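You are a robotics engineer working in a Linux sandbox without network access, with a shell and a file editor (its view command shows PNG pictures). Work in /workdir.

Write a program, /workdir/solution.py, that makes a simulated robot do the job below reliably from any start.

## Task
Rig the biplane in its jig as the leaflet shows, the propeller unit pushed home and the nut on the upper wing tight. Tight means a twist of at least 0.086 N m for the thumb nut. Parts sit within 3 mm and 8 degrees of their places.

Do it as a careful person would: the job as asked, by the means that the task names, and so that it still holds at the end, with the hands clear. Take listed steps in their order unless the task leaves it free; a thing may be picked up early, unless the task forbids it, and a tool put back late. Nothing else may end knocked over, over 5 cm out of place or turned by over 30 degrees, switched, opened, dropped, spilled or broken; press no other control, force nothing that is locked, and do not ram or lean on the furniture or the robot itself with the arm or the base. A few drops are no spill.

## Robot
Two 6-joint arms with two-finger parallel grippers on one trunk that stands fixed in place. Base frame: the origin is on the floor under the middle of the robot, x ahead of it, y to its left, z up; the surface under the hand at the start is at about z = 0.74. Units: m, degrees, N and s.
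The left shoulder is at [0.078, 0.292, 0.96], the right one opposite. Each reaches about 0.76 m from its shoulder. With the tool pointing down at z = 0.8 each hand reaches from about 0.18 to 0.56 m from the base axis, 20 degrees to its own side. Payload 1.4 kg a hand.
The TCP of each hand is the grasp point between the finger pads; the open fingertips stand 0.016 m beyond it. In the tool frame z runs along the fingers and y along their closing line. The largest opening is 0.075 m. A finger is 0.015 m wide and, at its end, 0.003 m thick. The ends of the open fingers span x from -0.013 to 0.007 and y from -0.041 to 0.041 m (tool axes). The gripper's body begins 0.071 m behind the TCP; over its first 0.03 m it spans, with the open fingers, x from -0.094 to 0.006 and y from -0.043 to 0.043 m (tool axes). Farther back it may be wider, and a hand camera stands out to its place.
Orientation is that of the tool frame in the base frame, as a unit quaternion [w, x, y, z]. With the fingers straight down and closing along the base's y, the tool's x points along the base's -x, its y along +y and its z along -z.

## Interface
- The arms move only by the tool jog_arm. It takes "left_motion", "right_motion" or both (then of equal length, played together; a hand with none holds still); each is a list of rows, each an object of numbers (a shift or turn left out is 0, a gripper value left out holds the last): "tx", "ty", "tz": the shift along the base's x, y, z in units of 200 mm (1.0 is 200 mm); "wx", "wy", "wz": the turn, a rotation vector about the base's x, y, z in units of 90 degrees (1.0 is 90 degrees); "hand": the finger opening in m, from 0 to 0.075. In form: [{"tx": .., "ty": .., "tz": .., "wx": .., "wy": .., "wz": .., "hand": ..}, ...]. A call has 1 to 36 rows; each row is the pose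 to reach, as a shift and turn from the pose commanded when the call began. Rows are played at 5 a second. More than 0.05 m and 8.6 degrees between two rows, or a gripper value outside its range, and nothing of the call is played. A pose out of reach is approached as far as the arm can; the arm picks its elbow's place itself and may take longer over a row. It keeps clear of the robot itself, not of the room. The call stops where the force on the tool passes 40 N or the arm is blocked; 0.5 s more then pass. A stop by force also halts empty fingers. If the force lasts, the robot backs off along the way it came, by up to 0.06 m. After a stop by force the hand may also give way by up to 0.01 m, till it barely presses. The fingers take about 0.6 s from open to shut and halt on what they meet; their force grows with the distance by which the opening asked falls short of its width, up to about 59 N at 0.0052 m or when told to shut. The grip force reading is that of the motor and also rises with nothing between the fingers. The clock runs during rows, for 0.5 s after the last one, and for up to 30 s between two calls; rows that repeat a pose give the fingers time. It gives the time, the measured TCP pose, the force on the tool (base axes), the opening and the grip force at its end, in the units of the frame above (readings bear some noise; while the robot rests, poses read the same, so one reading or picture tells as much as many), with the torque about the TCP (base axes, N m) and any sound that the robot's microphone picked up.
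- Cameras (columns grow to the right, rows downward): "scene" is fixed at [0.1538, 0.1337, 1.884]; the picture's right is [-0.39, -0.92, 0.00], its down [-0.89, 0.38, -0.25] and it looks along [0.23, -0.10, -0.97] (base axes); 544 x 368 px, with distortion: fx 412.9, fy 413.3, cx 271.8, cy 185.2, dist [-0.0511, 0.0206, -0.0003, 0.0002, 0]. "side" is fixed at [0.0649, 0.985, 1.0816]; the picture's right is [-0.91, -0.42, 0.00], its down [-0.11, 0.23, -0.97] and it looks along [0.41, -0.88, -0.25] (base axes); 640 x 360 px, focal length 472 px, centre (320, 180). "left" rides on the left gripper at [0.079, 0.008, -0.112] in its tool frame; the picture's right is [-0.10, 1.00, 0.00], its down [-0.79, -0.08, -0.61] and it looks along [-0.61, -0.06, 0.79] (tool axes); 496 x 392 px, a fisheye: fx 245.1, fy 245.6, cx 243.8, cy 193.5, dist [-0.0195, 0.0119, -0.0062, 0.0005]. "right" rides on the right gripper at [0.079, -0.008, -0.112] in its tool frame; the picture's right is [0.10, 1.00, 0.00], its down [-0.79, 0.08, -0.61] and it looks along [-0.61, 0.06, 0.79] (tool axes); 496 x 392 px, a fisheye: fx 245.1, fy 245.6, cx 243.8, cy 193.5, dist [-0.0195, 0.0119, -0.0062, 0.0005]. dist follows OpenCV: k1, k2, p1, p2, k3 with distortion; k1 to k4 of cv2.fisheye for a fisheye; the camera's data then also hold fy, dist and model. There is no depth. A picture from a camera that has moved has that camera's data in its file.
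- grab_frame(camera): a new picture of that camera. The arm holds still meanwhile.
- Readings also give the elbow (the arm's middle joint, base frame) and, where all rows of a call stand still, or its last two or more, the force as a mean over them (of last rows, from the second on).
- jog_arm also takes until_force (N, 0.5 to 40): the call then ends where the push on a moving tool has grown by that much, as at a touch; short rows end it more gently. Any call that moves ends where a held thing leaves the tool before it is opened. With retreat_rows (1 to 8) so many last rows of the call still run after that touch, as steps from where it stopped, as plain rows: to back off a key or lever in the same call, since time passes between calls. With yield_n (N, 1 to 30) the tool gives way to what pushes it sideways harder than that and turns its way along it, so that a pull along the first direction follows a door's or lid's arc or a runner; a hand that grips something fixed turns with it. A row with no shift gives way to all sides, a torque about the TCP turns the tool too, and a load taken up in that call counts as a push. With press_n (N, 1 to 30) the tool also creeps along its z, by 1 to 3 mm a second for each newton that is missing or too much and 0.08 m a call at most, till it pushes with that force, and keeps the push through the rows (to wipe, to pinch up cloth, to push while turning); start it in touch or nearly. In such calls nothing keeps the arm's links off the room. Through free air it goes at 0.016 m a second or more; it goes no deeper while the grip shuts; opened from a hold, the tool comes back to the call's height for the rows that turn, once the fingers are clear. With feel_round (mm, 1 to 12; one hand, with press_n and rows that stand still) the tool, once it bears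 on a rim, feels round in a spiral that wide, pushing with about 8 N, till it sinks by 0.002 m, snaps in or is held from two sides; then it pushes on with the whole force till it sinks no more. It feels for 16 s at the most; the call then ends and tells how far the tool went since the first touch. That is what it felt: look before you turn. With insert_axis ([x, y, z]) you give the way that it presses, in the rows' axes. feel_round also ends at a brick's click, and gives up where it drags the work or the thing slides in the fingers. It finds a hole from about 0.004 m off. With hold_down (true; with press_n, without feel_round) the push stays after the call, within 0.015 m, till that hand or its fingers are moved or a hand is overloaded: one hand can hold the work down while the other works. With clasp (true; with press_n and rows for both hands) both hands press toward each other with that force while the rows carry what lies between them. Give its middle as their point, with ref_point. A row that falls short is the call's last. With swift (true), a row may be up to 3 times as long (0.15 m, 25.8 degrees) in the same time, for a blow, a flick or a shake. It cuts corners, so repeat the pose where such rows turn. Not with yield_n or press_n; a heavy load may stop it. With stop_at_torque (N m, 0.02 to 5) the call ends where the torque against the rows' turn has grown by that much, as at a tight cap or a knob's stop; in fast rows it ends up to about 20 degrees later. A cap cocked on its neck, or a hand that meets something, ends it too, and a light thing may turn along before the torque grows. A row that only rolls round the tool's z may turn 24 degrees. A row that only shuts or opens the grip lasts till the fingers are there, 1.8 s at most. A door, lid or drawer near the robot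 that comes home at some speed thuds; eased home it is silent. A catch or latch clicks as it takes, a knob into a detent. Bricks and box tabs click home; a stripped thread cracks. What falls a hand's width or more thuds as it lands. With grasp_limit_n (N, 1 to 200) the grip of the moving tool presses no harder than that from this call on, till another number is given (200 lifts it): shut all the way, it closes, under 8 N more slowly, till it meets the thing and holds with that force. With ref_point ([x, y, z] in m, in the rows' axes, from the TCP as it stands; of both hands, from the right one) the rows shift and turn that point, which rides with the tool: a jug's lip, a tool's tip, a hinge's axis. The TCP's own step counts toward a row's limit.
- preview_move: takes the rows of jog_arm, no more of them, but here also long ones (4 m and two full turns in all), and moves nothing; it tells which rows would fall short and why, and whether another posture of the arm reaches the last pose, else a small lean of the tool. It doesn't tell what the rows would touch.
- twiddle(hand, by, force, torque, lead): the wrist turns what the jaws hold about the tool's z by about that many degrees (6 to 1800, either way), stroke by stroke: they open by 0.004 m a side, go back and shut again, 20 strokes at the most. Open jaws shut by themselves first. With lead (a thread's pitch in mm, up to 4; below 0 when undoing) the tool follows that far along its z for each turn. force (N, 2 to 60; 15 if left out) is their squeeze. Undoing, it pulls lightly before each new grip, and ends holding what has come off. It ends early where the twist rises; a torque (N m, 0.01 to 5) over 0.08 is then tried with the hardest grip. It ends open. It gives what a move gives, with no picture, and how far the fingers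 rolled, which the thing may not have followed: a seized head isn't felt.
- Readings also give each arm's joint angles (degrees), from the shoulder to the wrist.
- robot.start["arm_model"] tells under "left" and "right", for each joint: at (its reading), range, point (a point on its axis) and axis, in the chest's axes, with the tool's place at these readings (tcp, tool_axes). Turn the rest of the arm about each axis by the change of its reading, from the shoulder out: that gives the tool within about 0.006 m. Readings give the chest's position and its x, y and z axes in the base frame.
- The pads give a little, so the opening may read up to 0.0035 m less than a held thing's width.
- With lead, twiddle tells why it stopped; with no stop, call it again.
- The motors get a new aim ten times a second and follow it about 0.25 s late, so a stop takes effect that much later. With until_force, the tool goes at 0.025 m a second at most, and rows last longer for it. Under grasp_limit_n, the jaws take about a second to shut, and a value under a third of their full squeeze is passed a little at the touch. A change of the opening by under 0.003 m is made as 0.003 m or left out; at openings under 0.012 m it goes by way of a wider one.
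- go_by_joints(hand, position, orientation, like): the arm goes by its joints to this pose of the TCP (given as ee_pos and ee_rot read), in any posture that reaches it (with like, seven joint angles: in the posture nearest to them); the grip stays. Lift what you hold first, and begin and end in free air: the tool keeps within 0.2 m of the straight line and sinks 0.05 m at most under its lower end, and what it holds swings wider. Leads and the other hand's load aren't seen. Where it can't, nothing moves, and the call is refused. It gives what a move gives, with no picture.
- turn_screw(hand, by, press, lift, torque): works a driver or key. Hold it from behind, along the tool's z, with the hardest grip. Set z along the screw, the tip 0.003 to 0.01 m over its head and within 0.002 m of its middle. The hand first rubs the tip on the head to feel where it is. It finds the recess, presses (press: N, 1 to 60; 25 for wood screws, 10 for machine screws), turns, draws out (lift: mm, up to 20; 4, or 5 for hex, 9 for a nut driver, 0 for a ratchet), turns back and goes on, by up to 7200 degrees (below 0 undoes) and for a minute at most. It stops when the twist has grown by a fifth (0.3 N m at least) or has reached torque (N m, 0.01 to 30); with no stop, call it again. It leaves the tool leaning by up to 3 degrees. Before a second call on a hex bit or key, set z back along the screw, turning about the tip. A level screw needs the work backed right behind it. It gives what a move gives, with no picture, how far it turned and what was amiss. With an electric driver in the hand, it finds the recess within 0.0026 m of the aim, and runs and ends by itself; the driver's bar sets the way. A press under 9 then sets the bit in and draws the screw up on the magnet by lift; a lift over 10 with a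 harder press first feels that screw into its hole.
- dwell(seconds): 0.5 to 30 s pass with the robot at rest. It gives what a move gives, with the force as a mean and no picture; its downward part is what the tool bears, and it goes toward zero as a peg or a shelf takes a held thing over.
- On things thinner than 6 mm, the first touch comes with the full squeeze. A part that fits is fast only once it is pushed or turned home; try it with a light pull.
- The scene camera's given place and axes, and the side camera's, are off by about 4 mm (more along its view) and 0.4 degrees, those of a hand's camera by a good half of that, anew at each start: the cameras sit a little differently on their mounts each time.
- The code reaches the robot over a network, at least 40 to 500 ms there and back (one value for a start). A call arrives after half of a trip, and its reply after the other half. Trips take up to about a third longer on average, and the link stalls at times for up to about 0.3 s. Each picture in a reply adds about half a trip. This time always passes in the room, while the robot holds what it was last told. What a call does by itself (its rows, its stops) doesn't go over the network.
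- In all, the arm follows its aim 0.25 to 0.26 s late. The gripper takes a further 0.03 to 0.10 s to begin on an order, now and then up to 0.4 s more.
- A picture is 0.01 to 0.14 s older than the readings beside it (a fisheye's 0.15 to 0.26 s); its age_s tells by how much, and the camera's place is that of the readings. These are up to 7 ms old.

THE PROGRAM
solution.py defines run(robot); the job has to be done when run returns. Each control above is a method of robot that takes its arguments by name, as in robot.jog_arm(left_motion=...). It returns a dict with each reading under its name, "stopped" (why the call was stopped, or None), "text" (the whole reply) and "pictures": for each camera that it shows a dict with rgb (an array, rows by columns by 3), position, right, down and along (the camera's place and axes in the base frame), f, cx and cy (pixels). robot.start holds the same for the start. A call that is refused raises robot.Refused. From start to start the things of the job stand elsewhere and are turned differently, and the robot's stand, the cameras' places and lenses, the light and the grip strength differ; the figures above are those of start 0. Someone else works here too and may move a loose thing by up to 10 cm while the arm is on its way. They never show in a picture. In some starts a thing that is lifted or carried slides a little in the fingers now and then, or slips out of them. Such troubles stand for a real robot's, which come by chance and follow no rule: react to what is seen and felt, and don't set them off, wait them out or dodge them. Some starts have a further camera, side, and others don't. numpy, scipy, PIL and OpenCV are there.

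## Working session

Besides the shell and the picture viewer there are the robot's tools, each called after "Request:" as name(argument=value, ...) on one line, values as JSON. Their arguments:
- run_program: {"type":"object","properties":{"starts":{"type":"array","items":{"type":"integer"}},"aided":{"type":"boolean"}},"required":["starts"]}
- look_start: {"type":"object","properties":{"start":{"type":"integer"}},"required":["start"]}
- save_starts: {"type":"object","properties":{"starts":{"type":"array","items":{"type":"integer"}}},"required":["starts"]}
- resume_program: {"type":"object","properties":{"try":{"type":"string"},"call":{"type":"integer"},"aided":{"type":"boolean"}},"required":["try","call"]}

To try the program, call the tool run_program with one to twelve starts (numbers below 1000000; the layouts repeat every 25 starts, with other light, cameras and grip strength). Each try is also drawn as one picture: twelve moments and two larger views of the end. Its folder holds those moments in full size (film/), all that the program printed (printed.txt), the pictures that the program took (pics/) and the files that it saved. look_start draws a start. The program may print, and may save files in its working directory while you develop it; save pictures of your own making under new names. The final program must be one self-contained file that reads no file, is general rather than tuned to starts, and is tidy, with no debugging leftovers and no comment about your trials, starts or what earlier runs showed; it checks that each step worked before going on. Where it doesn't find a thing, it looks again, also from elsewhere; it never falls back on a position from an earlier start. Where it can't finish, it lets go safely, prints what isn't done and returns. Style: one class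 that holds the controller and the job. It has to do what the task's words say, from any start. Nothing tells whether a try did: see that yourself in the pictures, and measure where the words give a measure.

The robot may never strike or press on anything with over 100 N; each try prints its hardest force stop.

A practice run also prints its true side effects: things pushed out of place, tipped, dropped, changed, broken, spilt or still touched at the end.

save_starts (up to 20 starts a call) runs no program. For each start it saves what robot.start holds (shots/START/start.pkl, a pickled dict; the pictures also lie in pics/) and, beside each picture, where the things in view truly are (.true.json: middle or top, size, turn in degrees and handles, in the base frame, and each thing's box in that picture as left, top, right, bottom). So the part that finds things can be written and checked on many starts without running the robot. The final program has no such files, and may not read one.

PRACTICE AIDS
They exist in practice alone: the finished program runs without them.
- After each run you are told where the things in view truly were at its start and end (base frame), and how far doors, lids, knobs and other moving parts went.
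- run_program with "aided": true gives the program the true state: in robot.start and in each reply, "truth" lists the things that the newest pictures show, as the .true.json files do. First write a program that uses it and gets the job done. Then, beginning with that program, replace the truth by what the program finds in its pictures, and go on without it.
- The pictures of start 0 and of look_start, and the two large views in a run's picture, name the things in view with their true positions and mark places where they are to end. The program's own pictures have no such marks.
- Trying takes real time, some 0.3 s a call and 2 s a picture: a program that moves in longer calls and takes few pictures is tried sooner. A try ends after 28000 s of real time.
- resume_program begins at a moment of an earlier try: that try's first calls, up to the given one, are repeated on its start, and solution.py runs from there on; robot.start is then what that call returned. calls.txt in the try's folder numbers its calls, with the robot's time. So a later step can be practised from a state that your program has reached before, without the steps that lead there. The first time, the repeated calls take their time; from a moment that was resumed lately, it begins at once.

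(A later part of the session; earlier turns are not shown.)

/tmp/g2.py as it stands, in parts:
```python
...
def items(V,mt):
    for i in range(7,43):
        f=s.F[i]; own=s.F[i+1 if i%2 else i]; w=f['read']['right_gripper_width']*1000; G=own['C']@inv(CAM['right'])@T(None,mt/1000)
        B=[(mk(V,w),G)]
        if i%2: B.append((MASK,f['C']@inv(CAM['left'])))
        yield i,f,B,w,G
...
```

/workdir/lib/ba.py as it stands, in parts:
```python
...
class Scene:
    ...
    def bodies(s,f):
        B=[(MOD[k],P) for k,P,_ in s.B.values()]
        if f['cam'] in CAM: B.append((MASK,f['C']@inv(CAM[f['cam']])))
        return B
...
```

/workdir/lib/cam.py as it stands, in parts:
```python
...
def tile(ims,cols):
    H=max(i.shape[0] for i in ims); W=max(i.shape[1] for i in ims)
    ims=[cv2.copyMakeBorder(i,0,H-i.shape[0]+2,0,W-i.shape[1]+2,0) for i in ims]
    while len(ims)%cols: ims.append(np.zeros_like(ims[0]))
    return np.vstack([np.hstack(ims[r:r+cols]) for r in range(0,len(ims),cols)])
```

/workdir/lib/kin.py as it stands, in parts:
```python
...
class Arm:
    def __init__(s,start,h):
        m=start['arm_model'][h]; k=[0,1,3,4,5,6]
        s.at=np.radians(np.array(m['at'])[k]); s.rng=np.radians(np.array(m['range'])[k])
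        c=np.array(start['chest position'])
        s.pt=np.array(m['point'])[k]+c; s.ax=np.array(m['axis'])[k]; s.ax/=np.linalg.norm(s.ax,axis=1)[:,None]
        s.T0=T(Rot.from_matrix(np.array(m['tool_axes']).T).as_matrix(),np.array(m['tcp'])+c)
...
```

View /workdir/v/a.png

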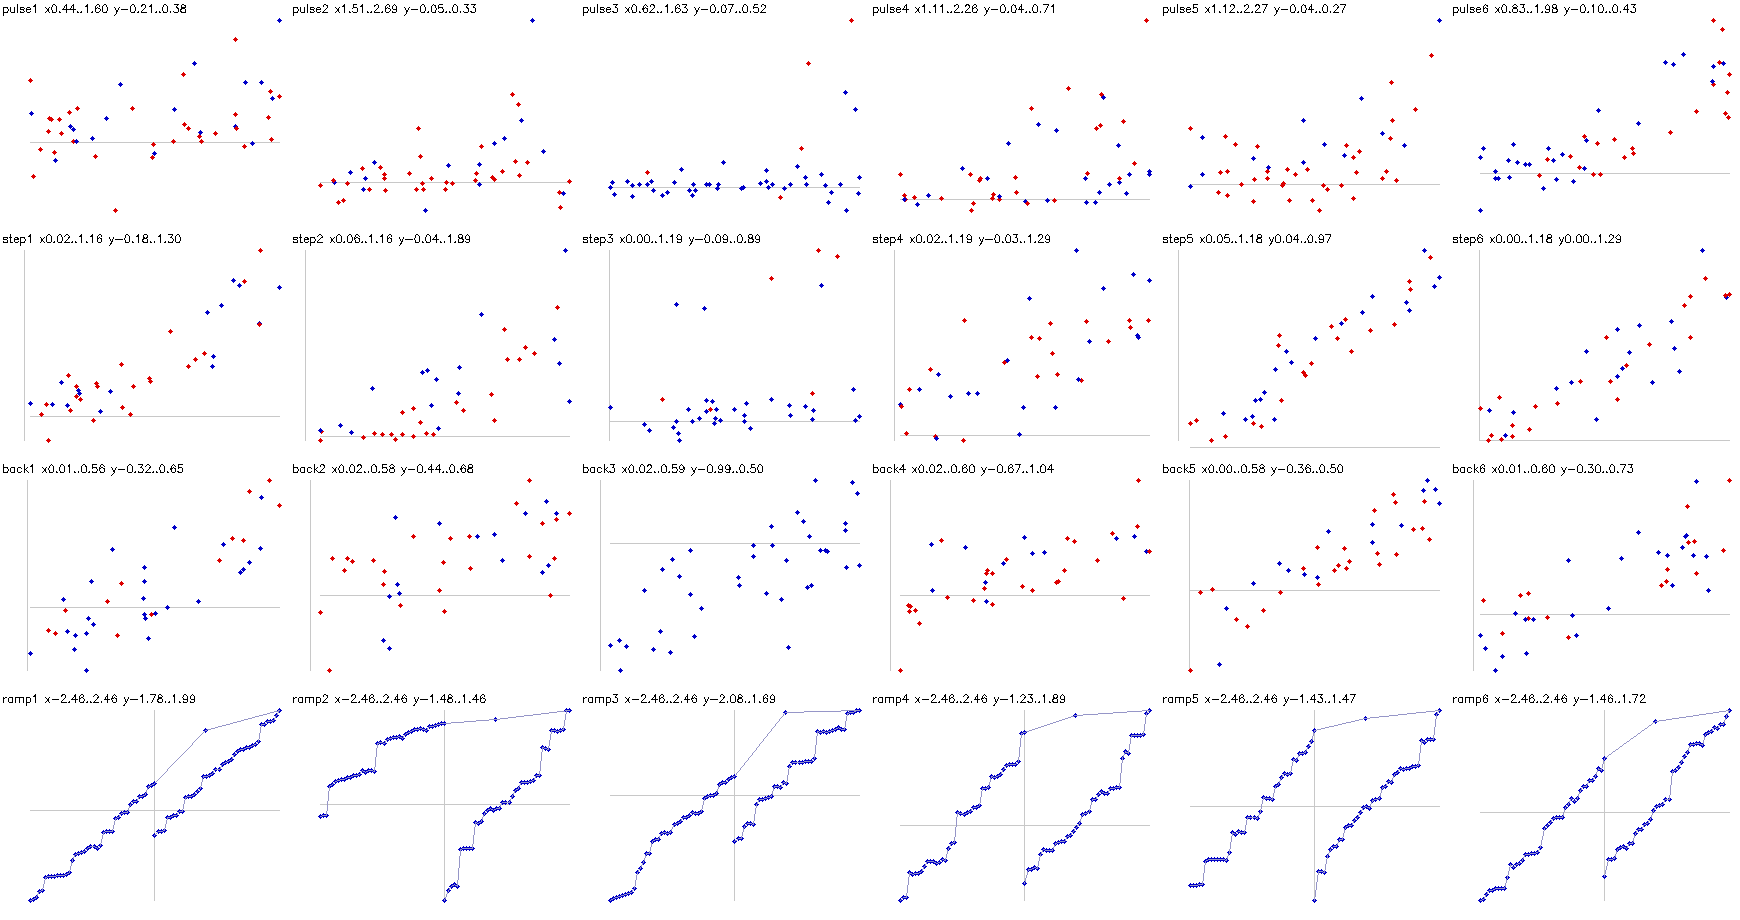

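```bash
mkdir -p /workdir/src && cd /workdir/src && cat > a_geometry.py <<'E'
"""Rigs the wooden biplane in its jig.

Every thing on the bench has a small model made of convex solids.  One Kalman
filter holds the poses of all things and the errors of both arms and is fed
with the models' edges as found in the pictures.  Grips, views and paths are
planned on a height map, and the soft joints are nudged until a part stands
over its seat.  Lengths are in m and angles in rad, but the models are in mm.
"""
import itertools
from types import SimpleNamespace as Bag

import cv2
import numpy as np
from scipy.spatial import ConvexHull, cKDTree
from scipy.spatial.transform import Rotation

MM, DEG = 1e-3, np.pi / 180
X, Y, Z = np.eye(3)
HANDS = ("left", "right")
OTHER = {"left": "right", "right": "left"}


# ---------------------------------------------------------------- geometry

def norm(v):
    return np.linalg.norm(v, axis=-1)


def unit(v):
    return v / (norm(v)[..., None] + 1e-12)


def skew(v):
    """The matrices of the cross product with v."""
    v = np.asarray(v, float)
    m = np.zeros(v.shape + (3,))
    m[..., 2, 1], m[..., 0, 2], m[..., 1, 0] = v[..., 0], v[..., 1], v[..., 2]
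    return m - m.swapaxes(-1, -2)


def pose(place=(0, 0, 0), turn=(0, 0, 0)):
    """Poses (4 by 4) from places and rotation vectors."""
    place, turn = np.broadcast_arrays(np.asarray(place, float), np.asarray(turn, float))
    angle = np.sqrt((turn * turn).sum(-1))[..., None, None] + 1e-12
    k = skew(turn) / angle
    m = np.zeros(place.shape[:-1] + (4, 4))
    m[..., :3, :3] = np.eye(3) + np.sin(angle) * k + (1 - np.cos(angle)) * (k @ k)
    m[..., :3, 3], m[..., 3, 3] = place, 1
    return m


def turned(axis, angle):
    return pose(turn=np.multiply.outer(angle, axis))


def from_axes(x, y, z, place):
    m = pose(place + 0 * x)
    m[..., :3, :3] = np.stack([x, y, z], -1)
    return m


def inverse(m):
    out = np.zeros(m.shape)
    out[..., :3, :3] = m[..., :3, :3].swapaxes(-1, -2)
    out[..., :3, 3:] = -out[..., :3, :3] @ m[..., :3, 3:]
    out[..., 3, 3] = 1
    return out


def apply(m, points):
    """Points (n by 3) or one point, moved by one pose or by many."""
    points = np.asarray(points, float)
    if points.ndim == 1:
        return m[..., :3, :3] @ points + m[..., :3, 3]
    return points @ m[..., :3, :3].swapaxes(-1, -2) + m[..., None, :3, 3]


def rotvec(m):
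    return Rotation.from_matrix(m[..., :3, :3]).as_rotvec()


def shifted(m, step):
    """The pose m, shifted and turned about its own origin by six numbers."""
    out = pose(turn=step[..., 3:]) @ m
    out[..., :3, 3] = m[..., :3, 3] + step[..., :3]
    return out


def difference(to, start):
    """The six numbers that take one pose to another."""
    return np.r_[to[:3, 3] - start[:3, 3], rotvec(to @ inverse(start))]


def lever(point):
    """Takes a shift and turn about the origin to the same about a point."""
    m = np.eye(6)
    m[:3, 3:] = -skew(point)
    return m


def six(shift, turn):
    """Six numbers from shifts in mm and turns in degrees."""
    return np.r_[np.broadcast_to(shift, 3) * MM, np.broadcast_to(turn, 3) * DEG]


# -------------------------------------------------------------------- arms

UPPER_ARM, FOREARM, WRIST, TOOL = 0.264, (0.245, 0.06), 0.074, (0.1664, 0.044)
JOINT_PLACES = [(0, 0, 0), (0.02, 0, 0), (0, 0, UPPER_ARM), (FOREARM[0], 0, FOREARM[1]), (WRIST, 0, 0), (0, 0, 0)]
JOINT_AXES = np.array([Z, Y, Y, Y, Z, X])
JOINT_SIGNS = {"left": np.array([-1, 1, 1, 1, 1, -1]), "right": np.array([1, 1, 1, 1, -1, 1])}
JOINT_LOW = np.array([-110, -70, -63, -85, -78, -115]) * DEG
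JOINT_HIGH = np.array([110, 110, 78, 85, 78, 115]) * DEG
FLANGE = pose((TOOL[0], 0, -TOOL[1]), 90 * DEG * Y)
STIFFNESS = np.array([80, 80, 80, 10, 10, 10.0])
DEAD_BAND = np.array([0.45, 1.4, 0.9, 1.15, 1.1, 0.8]) * DEG


def links(base, q):
    """The frames of the six links and of the tool."""
    out = [base]
    for j in range(6):
        out.append(out[-1] @ pose(JOINT_PLACES[j], q[..., j, None] * JOINT_AXES[j]))
    return np.stack(out[1:] + [out[-1] @ FLANGE], -3)


def screws(frames):
    """How the tool moves about the origin with each joint (6 by 6)."""
    axes = (frames[..., :6, :3, :3] @ JOINT_AXES[:, :, None])[..., 0]
    return np.concatenate([np.cross(frames[..., :6, :3, 3], axes), axes], -1).swapaxes(-1, -2)


def weight_torques(frames):
    """What the arm's own weight asks of each joint."""
    masses = [(0, 0, 0, 0), (1.3, 0, 0, 0.13), (1.0, 0.12, 0, 0.03), (0.45, 0.04, 0, 0.02), (0.4, 0.02, 0, 0.02), (0.8, 0.075, 0, -0.005)]
    twists, total, out = screws(frames), 0, []
    for j in reversed(range(6)):
        force = -9.81 * masses[j][0] * Z
        moment = np.cross(apply(frames[..., j, :, :], masses[j][1:]), force)
        total = total + np.concatenate([force + 0 * moment, moment], -1)
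        out.append((twists[..., j] * total).sum(-1))
    return np.stack(out[::-1], -1)


def joints_for(base, tool):
    """The joint angles of tool poses; out of reach the elbow's is beyond its range."""
    m = inverse(base) @ tool
    wrist = m[..., :3, 3] - TOOL[0] * m[..., :3, 2] - TOOL[1] * m[..., :3, 0]
    q1 = np.arctan2(wrist[..., 1], wrist[..., 0])
    m = turned(Z, -q1) @ m
    along, across = m[..., :3, 2], m[..., :3, 1]
    q5 = np.arcsin(np.clip(along[..., 1], -1, 1))
    pitch = np.arctan2(-along[..., 2], along[..., 0])
    sin, cos = np.sin(pitch), np.cos(pitch)
    level = across[..., 1] * np.cos(q5) - (across[..., 0] * cos - across[..., 2] * sin) * np.sin(q5)
    q6 = np.arctan2(across[..., 0] * sin + across[..., 2] * cos, level)
    r = np.hypot(wrist[..., 0], wrist[..., 1]) - JOINT_PLACES[1][0] - WRIST * cos
    z = wrist[..., 2] + WRIST * sin
    forearm = np.hypot(*FOREARM)
    bend = np.arccos(np.clip((r * r + z * z - UPPER_ARM**2 - forearm**2) / (2 * UPPER_ARM * forearm), -1, 1))
    q2 = np.arctan2(r, z) - np.arctan2(forearm * np.sin(bend), UPPER_ARM + forearm * np.cos(bend))
    q3 = bend - np.arctan2(*FOREARM)
    return np.stack([q1, q2, q3, pitch - q2 - q3, q5, q6], -1)


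def joint_room(q):
    """How far the joints are from the nearest end of a range."""
    return np.minimum(q - JOINT_LOW, JOINT_HIGH - q).min(-1)


E
cat > b_models.py <<'E'
# ------------------------------------------------------------------ models

PAINTS = dict(
    green=(100, 140, 112), mdf=(200, 145, 85), burnt=(62, 34, 20), grey=(66, 66, 74), red=(205, 62, 55),
    cream=(240, 235, 210), blue=(52, 92, 190), birch=(215, 180, 120), walnut=(130, 75, 35), yellow=(225, 195, 40),
    steel=(190, 190, 195), orange=(225, 110, 35), black=(40, 40, 42), hole=(30, 22, 20), paper=(225, 222, 215),
    robot=(55, 52, 52))
BOTH = (-1, 1)


def hull(points, paint, side=None, axis=2):
    """A convex solid; its faces that don't look along the axis may have another paint."""
    return np.array(points, float), paint, side, axis


def prism(outline, a, b, paint, side=None, axis=2):
    return hull([np.insert(np.array(p, float), axis, h) for h in (a, b) for p in outline], paint, side, axis)


def box(x0, x1, y0, y1, z0, z1, paint, side=None, axis=2):
    return hull(list(itertools.product((x0, x1), (y0, y1), (z0, z1))), paint, side, axis)


def ring(u, v, r, n=12):
    return [(u + r * np.cos(a), v + r * np.sin(a)) for a in (np.arange(n) + 0.5) * 2 * np.pi / n]


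def oblong(u, v, du, dv):
    return [(u + i * du, v + j * dv) for i in BOTH for j in BOTH]


def mirrored(outline):
    return [(u, k * v) for u, v in outline for k in BOTH]


def rod(u, v, r, a, b, paint, axis=2, n=8):
    return prism(ring(u, v, r, n), a, b, paint, None, axis)


def mark(outline, level, paint, axis=2):
    """A patch of paint, or a hole's mouth, on a face."""
    return prism(outline, level - 0.03, level + 0.03, paint, "flat", axis)


def bench():
    return [box(-152.6, 330.8, -469.4, 488.4, -25, 0, "green")]


def jig():
    plate, top, post, thick, wide, notch, ears = 8.9, 44.7, 80, 3, 16, 58.6, 63.7
    solids = [box(-68, 135.3, -109.7, 109.7, 0, plate, "mdf"),
              box(post - thick, post + thick, -wide, wide, plate, notch, "mdf", "burnt", 0)]
    for k in BOTH:
        solids += [box(-24, 24, k * 50, k * 60, plate, top, "mdf", "burnt", 1),
                   rod(-12, k * 55, 1.8, top, 51.7, "steel"),
                   prism([(k * 5.9, notch), (k * wide, notch), (k * wide, ears), (k * 10.3, ears)], post - thick, post + thick, "mdf", "burnt", 0)]
        solids += [mark(ring(0, 26.8, 9.1, 14), k * y, "burnt", 1) for y in (50, 60)]
        solids += [mark(ring(x, k * 100, 3.2, 8), plate, "steel") for x in (-58.2, 125.9)]
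    return solids


def rack():
    x0, x1, plate = -32.8, 201.3, 4.9
    return [box(x0, x1, -69.8, 69.8, 0, plate, "grey")] + [box(x0, x1, k * 32, k * 40, plate, 14.7, "grey") for k in BOTH]


def stand():
    plate, x0, x1, wide, top = 4.7, -26.8, -18.8, 22, 43.6
    solids = [box(-90.8, 79.1, -46, 46, 0, plate, "grey"), box(x0, x1, -wide, wide, plate, top, "grey"),
              box(54.1, 60, -16, 16, plate, 58.4, "grey")]
    for k in BOTH:
        solids += [box(x0, x1, k * 13.9, k * wide, top, 50.6, "grey"), mark(ring(-10.9, k * 32.1, 3.2, 8), plate, "steel")]
    return solids


def tray():
    plate = 5
    return [box(-154.8, 44.7, -67.7, 67.7, 0, plate, "grey"), box(-15, 15, -56, 56, plate, 15.5, "grey"),
            box(-133.8, -115.8, -8.8, 8.8, plate, 19.6, "grey"), box(-113.8, -104, -4.8, 4.8, plate, 24.7, "grey")]


def leaflet():
    return [prism([(-68, 0), (-65, 0), (61, 290), (58, 290)], -210, 210, "paper", None, 1)]


def wing_outline():
    return mirrored([(-26, 128), (-20, 136.8), (-6, 140), (14.1, 137.7), (26, 129.7)])


def lower_wing():
    top, middle, span, long, inner, socket = 4, -2, 95.8, 11.5, 7.8, 10.9
    solids = [prism(wing_outline(), 0, top, "red")]
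    for k in BOTH:
        solids += [box(-22, 18.2, k * 13.9, k * 17.1, top, 8, "burnt"),
                   prism(oblong(middle, k * span, long, 5), top, socket, "burnt"),
                   mark(oblong(-12, k * 55, 2, 2), top, "hole")]
        solids += [mark(oblong(middle + j * (long + inner) / 2, k * span, (long - inner) / 2, 2.1), socket, "birch") for j in BOTH]
    return solids


def upper_wing():
    top = 4
    solids = [prism(wing_outline(), 0, top, "cream")]
    for k in BOTH:
        solids += [mark(oblong(k * 9, 0, 2, 2), top, "hole"), mark(oblong(0, k * 95.8, 10.3, 1.8), top, "hole"),
                   mark([(-24, k * 48.5), (-24, k * 59.8), (24, k * 79.5), (24, k * 68)], top, "red")]
    return solids


def tailplane():
    top = 3
    return [prism(mirrored([(-19, 16.3), (-12.2, 46), (-2.2, 54), (11.8, 54), (19, 46)]), 0, top, "red"),
            mark(oblong(0, 0, 6.4, 1.6), top, "hole")] + [mark(oblong(k * 13, 0, 1.6, 1.6), top, "hole") for k in BOTH]


def fuselage():
    nose, waist, boom, end, wide, slim, top, belly, under, chin = -55.2, 40, 75.6, 137.7, 13, 7.4, 28.2, -5, 13.1, -4.5
    axle, low, track = -40.4, -23.7, 31.9
    sides = [[(nose, 0), (waist, 0), (waist, top), (-32, top), (nose, 25.3)],
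             [(nose, 0), (nose, chin), (-29, belly), (-26.5, 0)],
             [(26.5, 0), (30, belly), (waist, belly), (waist, 0)]]
    solids = [prism(outline, -wide, wide, "blue", None, 1) for outline in sides]
    solids += [hull([(x, k * w, z) for x, w, z0 in ((waist, wide, belly), (boom, slim, under)) for k in BOTH for z in (z0, top)], "blue"),
               box(boom, end, -slim, slim, under, top, "blue"),
               rod(-11, 0, 2.2, top, 64, "steel"), rod(7, 0, 2, top, 56, "birch"),
               mark(ring(31.4, 0, 7.9, 14), top, "grey"), mark(oblong(118.5, 0, 5.1, 1.5), top, "hole"),
               mark(oblong(0, 11, 6.6, 7.2), nose, "hole", 0)]
    for k in BOTH:
        solids += [rod(118.5 + k * 13, 0, 1.6, top, 32, "birch", n=6), mark(oblong(-6.7, 11.5, 46.5, 1.7), k * wide, "cream", 1),
                   rod(axle, low, 13.8, k * (track - 2.1), k * (track + 2.1), "black", 1, 14),
                   mark(ring(axle, low, 8, 10), k * (track + 2.1), "cream", 1),
                   prism([(k * 4, chin), (k * 7.5, chin), (k * (track - 2.1), low + 3.6), (k * (track - 2.1), low)], axle - 4.3, axle + 4.3, "walnut", None, 0)]
    return solids


def strut():
    tab, wide, waist, foot, lower, upper, head = 7.8, 11.4, 6, 7.5, 24.8, 41.8, 54.6
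    pieces = [[(6, 0), (tab, 2), (tab, foot)], [(wide, foot), (wide, 16), (waist, lower)], [(waist, lower), (waist, upper)],
              [(waist, upper), (wide, 51.2), (wide, head)], [(tab, head), (tab, 57.4), (6, 60)]]
    return [prism([(k * w, z) for w, z in piece for k in BOTH], -1.5, 1.5, "walnut", "burnt", 1) for piece in pieces]


def fin():
    root, half = 15.9, 1.5
    return [prism([(-13.5, root), (-5.1, 40.6), (4, 50.7), (16.1, 49.9), (21.3, 36), (18.5, root)], -half, half, "cream", None, 1),
            box(-6, 6, -half, half, 0, root, "cream")] + [mark(oblong(10.9, 32.4, 3.2, 14.6), k * half, "red", 1) for k in BOTH]


def propeller():
    front = -21
    blades = [hull([(-28 + i * dx + j * 0.8, k * y, k * i * dz) for y, dx, dz in ((3, 1.5, 3), (24, 2, 5), (48, 1, 2.5)) for i in BOTH for j in BOTH], "orange")
              for k in BOTH]
    return [box(front, 0, -10.5, 10.5, -10, 10, "steel"), box(0, 12.8, -6, 6, -6, 6, "birch", "burnt"),
            rod(0, 0, 4.1, -33, front, "orange", 0, 10)] + blades


def pylon():
    top = 22
    return [prism([(i * x, j * y) for x, y in ((17, 4.4), (15.4, 6)) for i in BOTH for j in BOTH], 0, top, "birch")] + [
        mark(oblong(k * 9, 0, 2.3, 2.3), z, "hole") for k in BOTH for z in (0, top)]


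def nut():
    top = 13
    return [rod(0, 0, 9.5, 0, top, "yellow", n=20)] + [mark(ring(0, 0, 2, 8), z, "hole") for z in (0, top)]


def finger(k, *corners):
    """A piece of a finger from corners (x, inner y, outer y, z)."""
    return hull([(x, k * y, z) for x, inner, outer, z in corners for y in (inner, outer)], "robot")


def robot_pieces():
    """Each piece of an arm: its link (6 is the tool), its jaw, the spacing of its skin, its solids."""
    pieces = []
    for k in BOTH:
        pieces += [(6, k, 2.5, [finger(k, (7, 0, 3, 16), (-7, 0, 3, 16), (7, 0, 6.5, 0), (-19, 0, 5, 0))]),
                   (6, k, 6, [finger(k, (7, 0, 6.5, 0), (-19, 0, 5, 0), (7, 0, 17, -28), (-50, 2, 11, -28))]),
                   (6, k, 14, [finger(k, (8, 0, 17, -28), (-50, 2, 11, -28), (8, 6, 27, -56), (-94, 6, 22, -42), (-94, 6, 33, -66), (0, 6, 30, -66))])]
    camera = prism([(93, -101), (65, -123), (85, -149), (113, -127)], -26, 26, "robot", None, 1)
    return pieces + [(6, 0, 14, [box(-94, 7, -43, 43, -95, -57, "robot"), camera]),
                     (6, 0, 24, [rod(-44, 0, 33, -195, -95, "robot"), box(-15, 75, -8, 8, -140, -120, "robot")]),
                     (3, 0, 30, [box(-35, 105, -38, 38, -35, 75, "robot")]),
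                     (2, 0, 40, [prism([(-35, -35), (-35, 35), (50, 95), (245, 95), (245, 25), (40, -35)], -40, 40, "robot", None, 1)]),
                     (1, 0, 50, [box(-38, 38, -48, 48, 60, 295, "robot")])]


def skin_of(corners, spacing):
    """Points all over a convex solid, with their normals."""
    shell, points, normals = ConvexHull(corners), [], []
    for triangle, plane in zip(corners[shell.simplices], shell.equations):
        n = int(2 * norm(triangle - np.roll(triangle, 1, 0)).max() / spacing) + 1
        i, j = np.triu_indices(n + 1)
        points.append(np.c_[i, j - i, n - j] / n @ triangle)
        normals.append(np.tile(plane[:3], (len(i), 1)))
    points, normals = np.vstack(points), np.vstack(normals)
    order = np.argsort(-norm(points - corners.mean(0)))
    tree, taken, kept = cKDTree(points), np.zeros(len(points), bool), []
    for i in order:
        if not taken[i]:
            kept.append(i)
            taken[tree.query_ball_point(points[i], 0.75 * spacing)] = True
    return points[kept], normals[kept]


def build(solids, spacing=None):
    """Faces, edges and, given a spacing, skin points of a model."""
    shape = Bag(solids=[], paints=[], spacing=spacing and spacing * MM)
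    corners, planes, edges, flat, skin = [], [], [], [], []
    for points, paint, side, axis in solids:
        points, own = points * MM, []
        for plane in ConvexHull(points).equations:
            if not any(plane[:3] @ other[:3] > 0.99999 for other in own):
                own.append(plane)
        own = np.array(own)
        on = np.abs(points @ own[:, :3].T + own[:, 3]) < 2e-6
        for a, b in itertools.combinations(range(len(own)), 2):
            shared = np.flatnonzero(on[:, a] & on[:, b])
            if len(shared) > 1:
                along = points[shared] @ np.cross(own[a, :3], own[b, :3])
                i, j = shared[along.argmin()], shared[along.argmax()]
                if norm(points[i] - points[j]) > 0.4 * MM:
                    edges.append((len(corners) + i, len(corners) + j, len(planes) + a, len(planes) + b))
        shape.paints += [side if side in PAINTS and abs(plane[axis]) < 0.9 else paint for plane in own]
        shape.solids.append(Bag(faces=slice(len(planes), len(planes) + len(own)), points=points, flat=side == "flat"))
        flat += [side == "flat"] * len(own)
        corners += list(points)
        planes += list(own)
        if spacing and side != "flat":
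            skin.append(skin_of(points, shape.spacing)[0])
    shape.corners, shape.edges, planes = np.array(corners), np.array(edges), np.array(planes)
    shape.normals, shape.offsets = planes[:, :3], -planes[:, 3]
    shape.colours = np.array([PAINTS[paint] for paint in shape.paints], float)
    first, second = shape.edges[:, 2:].T
    shape.sharp = ((shape.normals[first] * shape.normals[second]).sum(1) < 0.8) & ~np.array(flat)[first]
    shape.centres = np.array([(s.points.min(0) + s.points.max(0)) / 2 for s in shape.solids])
    shape.radii = np.array([norm(s.points - c).max() for s, c in zip(shape.solids, shape.centres)])
    shape.middle = (shape.corners.min(0) + shape.corners.max(0)) / 2
    shape.radius = norm(shape.corners - shape.middle).max()
    shape.skin = np.vstack(skin) if skin else None
    return shape


E
cat > c_vision.py <<'E'
# ------------------------------------------------------------------ vision

def lens_of(picture):
    return Bag(focal=np.array([picture["f"], picture.get("fy", picture["f"])]), centre=np.array([picture["cx"], picture["cy"]]),
               fisheye=picture.get("model") == "fisheye", k=np.array(picture.get("dist", np.zeros(5)), float),
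               size=np.array(picture["rgb"].shape[1::-1]))


def camera_pose(picture):
    axes = Rotation.from_matrix(np.array([picture["right"], picture["down"], picture["along"]]).T)
    return pose(picture["position"], axes.as_rotvec())


def project(lens, points):
    """Pixels of points in the camera's frame."""
    k = lens.k
    if lens.fisheye:
        r = np.hypot(points[..., 0], points[..., 1]) + 1e-12
        angle = np.arctan2(r, points[..., 2])
        s = np.minimum(angle * angle, 2.2)
        m = points[..., :2] * (angle * (1 + s * (k[0] + s * (k[1] + s * (k[2] + s * k[3])))) / r)[..., None]
    else:
        m = points[..., :2] / np.maximum(points[..., 2:], 1e-3)
        x, y = m[..., 0], m[..., 1]
        s = np.minimum(x * x + y * y, 1.5)
        m = m * (1 + s * (k[0] + s * (k[1] + s * k[4])))[..., None] + np.stack(
            [2 * k[2] * x * y + k[3] * (s + 2 * x * x), k[2] * (s + 2 * y * y) + 2 * k[3] * x * y], -1)
    return m * lens.focal + lens.centre


def rays_of(lens, pixels):
    m, k = (pixels - lens.centre) / lens.focal, lens.k
    if lens.fisheye:
        angle = r = norm(m) + 1e-12
        for _ in range(4):
            s = np.minimum(angle * angle, 2.2)
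            angle = r / (1 + s * (k[0] + s * (k[1] + s * (k[2] + s * k[3]))))
        return np.concatenate([m * (np.sin(angle) / r)[..., None], np.cos(angle)[..., None]], -1)
    rays = np.concatenate([m, np.ones_like(m[..., :1])], -1)
    for _ in range(4):
        rays[..., :2] += (pixels - project(lens, rays)) / lens.focal
    return unit(rays)


def in_picture(lens, pixels):
    inside = (pixels > 4).all(-1) & (pixels < lens.size - 5).all(-1)
    return inside & (norm(pixels - lens.centre) < 1.02 * lens.focal[0]) if lens.fisheye else inside


def cones(centres, radii, rays):
    """Which rays from the origin meet which balls."""
    far = norm(centres)
    limit = np.where(far > radii, np.sqrt(np.maximum(far**2 - radii**2, 0)), -9)
    return centres @ rays.T >= limit[:, None]


def cast(bodies, eye, rays):
    """What each ray of a camera meets first among bodies (shape, pose)."""
    n = len(rays)
    hit = Bag(body=np.full(n, -1), face=np.zeros(n, int), depth=np.full(n, 9.0), colour=np.full((n, 3), np.nan), normal=np.zeros((n, 3)))
    back = inverse(eye)
    middles = apply(back, [apply(place, shape.middle) for shape, place in bodies])
    for i, near in enumerate(cones(middles, np.array([shape.radius for shape, _ in bodies]), rays)):
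        if not near.any():
            continue
        (shape, place), near = bodies[i], np.flatnonzero(near)
        own = inverse(place) @ eye
        ways, gaps = rays[near] @ own[:3, :3].T, shape.offsets - shape.normals @ own[:3, 3]
        maybe = cones(shape.centres - own[:3, 3], shape.radii, ways)
        for s in np.flatnonzero(maybe.any(1)):
            faces, k = shape.solids[s].faces, near[maybe[s]]
            slope = shape.normals[faces] @ ways[maybe[s]].T + 1e-12
            depth = gaps[faces, None] / slope
            entry = np.where(slope < 0, depth, -9)
            face, entry = entry.argmax(0), entry.max(0)
            nearer = (entry < np.where(slope >= 0, depth, 9).min(0)) & (entry > 0) & (entry < hit.depth[k])
            k = k[nearer]
            hit.depth[k], hit.face[k], hit.body[k] = entry[nearer], faces.start + face[nearer], i
    for i in np.unique(hit.body[hit.body >= 0]):
        (shape, place), k = bodies[i], hit.body == i
        hit.normal[k] = shape.normals[hit.face[k]] @ place[:3, :3].T
        hit.colour[k] = shape.colours[hit.face[k]] * (0.68 + 0.32 * hit.normal[k, 2:])
    return hit


def subset(bag, keep):
    return Bag(**{key: value[keep] for key, value in vars(bag).items()})


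def tone(colour):
    return np.log(np.maximum(colour, 0) + 12)


def chroma(tones):
    return tones - tones.mean(-1, keepdims=True)


def edge_points(shape, own, lens, spacing):
    """Points along the edges that a model, posed in the camera's frame, turns to the camera."""
    front = shape.normals @ inverse(own)[:3, 3] > shape.offsets
    first, second = front[shape.edges[:, 2]], front[shape.edges[:, 3]]
    edges = shape.edges[(first ^ second) | (first & second & shape.sharp)]
    a, b = apply(own, shape.corners[edges[:, 0]]), apply(own, shape.corners[edges[:, 1]])
    arc = np.arccos(np.clip((unit(a) * unit(b)).sum(1), -1, 1))
    length = arc * lens.focal[0]
    count = np.where(length > 1.5, np.maximum(np.round(length / spacing / np.sqrt(np.maximum(length / 60, 1))), 1), 0).astype(int)
    e = np.repeat(np.arange(len(edges)), count)
    share = (np.arange(len(e)) - np.repeat(np.cumsum(count) - count, count) + 0.5) / count[e]
    near, far = np.sin((1 - share) * arc[e]) / norm(a)[e], np.sin(share * arc[e]) / norm(b)[e]
    share = far / (near + far)
    points = a[e] + share[:, None] * (b - a)[e]
    pixel = project(lens, points)
    normal = unit(project(lens, points + 1e-4 * (b - a)[e]) - pixel)[:, ::-1] * [-1, 1]
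    found = Bag(edge=edges[e], share=share, point=apply(inverse(own), points), pixel=pixel, normal=normal, depth=norm(points), length=length[e])
    return subset(found, (points[:, 2] > 0.4 * found.depth) & in_picture(lens, pixel))


def outline(bodies, wanted, lens, eye, spacing, ignored=()):
    """The visible edge points of some bodies, with the tones expected on their two sides."""
    parts = [edge_points(bodies[i][0], inverse(eye) @ bodies[i][1], lens, spacing) for i in wanted]
    edges = Bag(**{key: np.concatenate([vars(part)[key] for part in parts]) for key in vars(parts[0])})
    edges.body = np.repeat(wanted, [len(part.depth) for part in parts])
    probes = edges.pixel[:, None] + np.array([-2, -0.4, 0.4, 2])[:, None] * edges.normal[:, None]
    hit = cast(bodies, eye, rays_of(lens, probes).reshape(-1, 3))
    body, face, depth = hit.body.reshape(-1, 4), hit.face.reshape(-1, 4)[:, 1:3], hit.depth.reshape(-1, 4)[:, 1:3]
    tones, normal = tone(hit.colour).reshape(-1, 4, 3), hit.normal.reshape(-1, 4, 3)
    own = (body[:, 1:3] == edges.body[:, None]) & ((face == edges.edge[:, 2:3]) | (face == edges.edge[:, 3:]))
    shows = ~(np.abs(tones[:, 2] - tones[:, 1]).max(1) < 0.03) | (np.ptp(depth, axis=1) > 4 * MM) | ((normal[:, 1] * normal[:, 2]).sum(1) < 0.8)
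    outer, inner = tones[:, [0, 3]], tones[:, [1, 2]]
    edges.sides = np.where(np.isnan(outer), inner, (outer + inner) / 2)
    edges.weight = 1 / (1 + 4 * np.nan_to_num(np.abs(outer - inner)).max((1, 2)))
    edges.contrast = np.nan_to_num(np.abs(edges.sides[:, 1] - edges.sides[:, 0]).max(1), nan=0.3)
    return subset(edges, own.any(1) & shows & (depth.min(1) > 0.97 * edges.depth) & ~np.isin(body, ignored).any(1))


def match(image, edges, reach, tint):
    """Adds to edge points the likeliest steps of colour along their normals, and how well these fit."""
    step, gap = (0.5, 3) if reach < 10 else (1.0, 2)
    along = np.arange(-reach - (gap + 1) * step, reach + (gap + 1.1) * step, step)
    points = edges.pixel[:, None] + along[:, None] * edges.normal[:, None]
    aside = (edges.normal[:, ::-1] * [1, -1] * np.clip(edges.length / 5, 0.3, 1.3)[:, None])[:, None]
    profile = sum(cv2.remap(image, (points + k * aside).astype(np.float32), None, cv2.INTER_CUBIC, borderMode=cv2.BORDER_REPLICATE)
                  for k in (-1, 0, 1)) / 3
    slope = norm(profile[:, gap + 1:1 - gap] - profile[:, gap - 1:-gap - 1]) / (2 * step)
    before, here, after = slope[:, :-2], slope[:, 1:-1], slope[:, 2:]
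    offsets = along[gap + 1:-gap - 1] + step * 0.5 * (before - after) / np.minimum(before - 2 * here + after, -1e-6)
    strength = ((here >= before) & (here > after)) * here**2 / (here**2 + 7**2)
    peaks = np.argsort(-strength, 1)[:, :max(4, int(reach / 2))]
    rows = np.arange(len(peaks))[:, None]
    seen = tone(np.stack([profile[rows, peaks + 1], profile[rows, peaks + 1 + 2 * gap]], 2)) - tint
    known = ~np.isnan(edges.sides[:, None, :, 0])
    expected = np.nan_to_num(edges.sides)[:, None]
    rise = 0.8 * (expected[:, :, 1] - expected[:, :, 0])
    miss, vivid = seen[:, :, 1] - seen[:, :, 0] - rise, norm(chroma(rise))
    cost = (norm(chroma(miss)) / (0.09 + 0.35 * vivid))**2 + (miss.mean(2) / (0.3 + 0.35 * np.abs(rise.mean(2))))**2
    each = (norm(chroma(seen - expected)) / (0.2 + 0.3 * vivid[..., None]))**2 + ((seen - expected).mean(3) / 0.7)**2
    cost = np.where(known.all(2), cost + 0.4 * each.sum(2), 1 + (each * known).sum(2))
    edges.offsets, edges.scores = offsets[rows, peaks], strength[rows, peaks] * np.exp(-cost / 2)
    return edges


def choose(edges, moved, sigma):
    """How far edge points that have moved along their normals are from their steps, and how surely."""
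    miss = edges.offsets - moved[:, None]
    odds = edges.scores * np.exp(-0.5 * (miss / sigma)**2)
    total = odds.sum(1)
    return (odds * miss).sum(1) / (total + 1e-12), total / (total + 0.08)


def edge_slopes(lens, eye, points, normals):
    """Pixels of points, and how they move along their normals as the points move about the origin."""
    local = apply(inverse(eye), points)
    pixels = project(lens, local + 1e-5 * np.vstack([0 * X, X, Y, Z])[:, None])
    slope = ((pixels[1:] - pixels[0]) * normals).sum(2).T / 1e-5 @ eye[:3, :3].T
    return pixels[0], np.c_[slope, np.cross(points, slope)]


def best_step(edges, slopes, covariance, rng):
    """The likeliest small motion of edge points, searched among draws from its covariance."""
    values, vectors = np.linalg.eigh(covariance)
    root = vectors * np.sqrt(np.maximum(values, 0))
    moves = slopes @ root
    spread, span = np.sqrt((moves**2).sum(1).mean()), int(np.abs(edges.offsets[edges.scores > 0]).max(initial=0)) + 8
    grid, rows = np.arange(-2 * span, 2 * span + 1) / 2, np.arange(len(moves))
    draws = 1.2 * rng.normal(size=(2500, 6))
    draws[0] = 0
    for width in np.geomspace(np.clip(spread / 3.5, 0.9, 4.5), 0.9, 4):
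        odds = (edges.scores[:, None] * np.exp(-0.5 * ((edges.offsets[:, None] - grid[:, None]) / width)**2)).max(2)
        table = np.log1p(odds / 0.15) * edges.weight[:, None]**0.5
        cells = np.clip(np.rint(2 * (draws @ moves.T + span)).astype(int), 0, len(grid) - 1)
        merit = table[rows, cells].sum(1) * 0.3 - 0.5 * (draws**2).sum(1)
        elite = draws[np.argsort(-merit)[:25]]
        scatter = np.linalg.cholesky(np.linalg.inv(moves.T @ moves / len(moves) / (0.4 * width)**2 + 6 * np.eye(6)))
        draws = np.vstack([elite, np.repeat(elite, 24, 0) + rng.normal(size=(600, 6)) @ scatter.T])
    return root @ elite[0]


# -------------------------------------------------------------- height maps

MAP_ORIGIN, MAP_CELLS = np.array([-0.1, -0.92]), (1120, 1840)


def height_map(bodies):
    """The highest point over each square millimetre of the room."""
    heights = np.zeros(MAP_CELLS, np.float32)
    for shape, place in bodies:
        normals = shape.normals @ place[:3, :3].T
        offsets = shape.offsets + normals @ place[:3, 3]
        for solid in shape.solids:
            if solid.flat:
                continue
            points = apply(place, solid.points)
            cells = (points[:, :2] - MAP_ORIGIN) / MM
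            low, high = np.clip([np.floor(cells.min(0)), np.ceil(cells.max(0)) + 1], 0, MAP_CELLS).astype(int)
            if (high <= low).any():
                continue
            x, y = (np.float32(MAP_ORIGIN[k] + MM * np.arange(low[k], high[k])) for k in (0, 1))
            top = np.full(high - low, points[:, 2].max(), np.float32)
            for normal, offset in zip(normals[solid.faces], offsets[solid.faces]):
                if 0.15 < normal[2] < 0.99999:
                    top = np.minimum(top, (offset - normal[0] * x[:, None] - normal[1] * y) / normal[2])
            inside = np.zeros(high - low, np.uint8)
            cv2.fillConvexPoly(inside, cv2.convexHull(np.rint(16 * (cells - low)[:, ::-1]).astype(np.int32)), 1, shift=4)
            patch = heights[low[0]:high[0], low[1]:high[1]]
            patch[:] = np.maximum(patch, top * inside)
    return {0: (heights, 1)}


def height_at(terrain, points, radius=0.0):
    """The highest point within about a radius of each of the points."""
    radius = int(round(1.25**np.round(np.log(radius / MM) / np.log(1.25)))) if radius >= 0.5 * MM else 0
    if radius not in terrain:
        heights, cell = terrain[0]
        while cell * 6 <= radius and cell < 16:
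            heights, cell = np.maximum(heights[::2], heights[1::2]), cell * 2
            heights = np.maximum(heights[:, ::2], heights[:, 1::2])
        size = 2 * int(round(radius / cell)) + 1
        terrain[radius] = cv2.dilate(heights, cv2.getStructuringElement(cv2.MORPH_ELLIPSE, (size, size))), cell
    heights, cell = terrain[radius]
    i, j = (np.clip(((points[..., k] - MAP_ORIGIN[k]) / MM + 0.5).astype(int) // cell, 0, heights.shape[k] - 1) for k in (0, 1))
    return heights[i, j]


E
```

```text
(no output)
```

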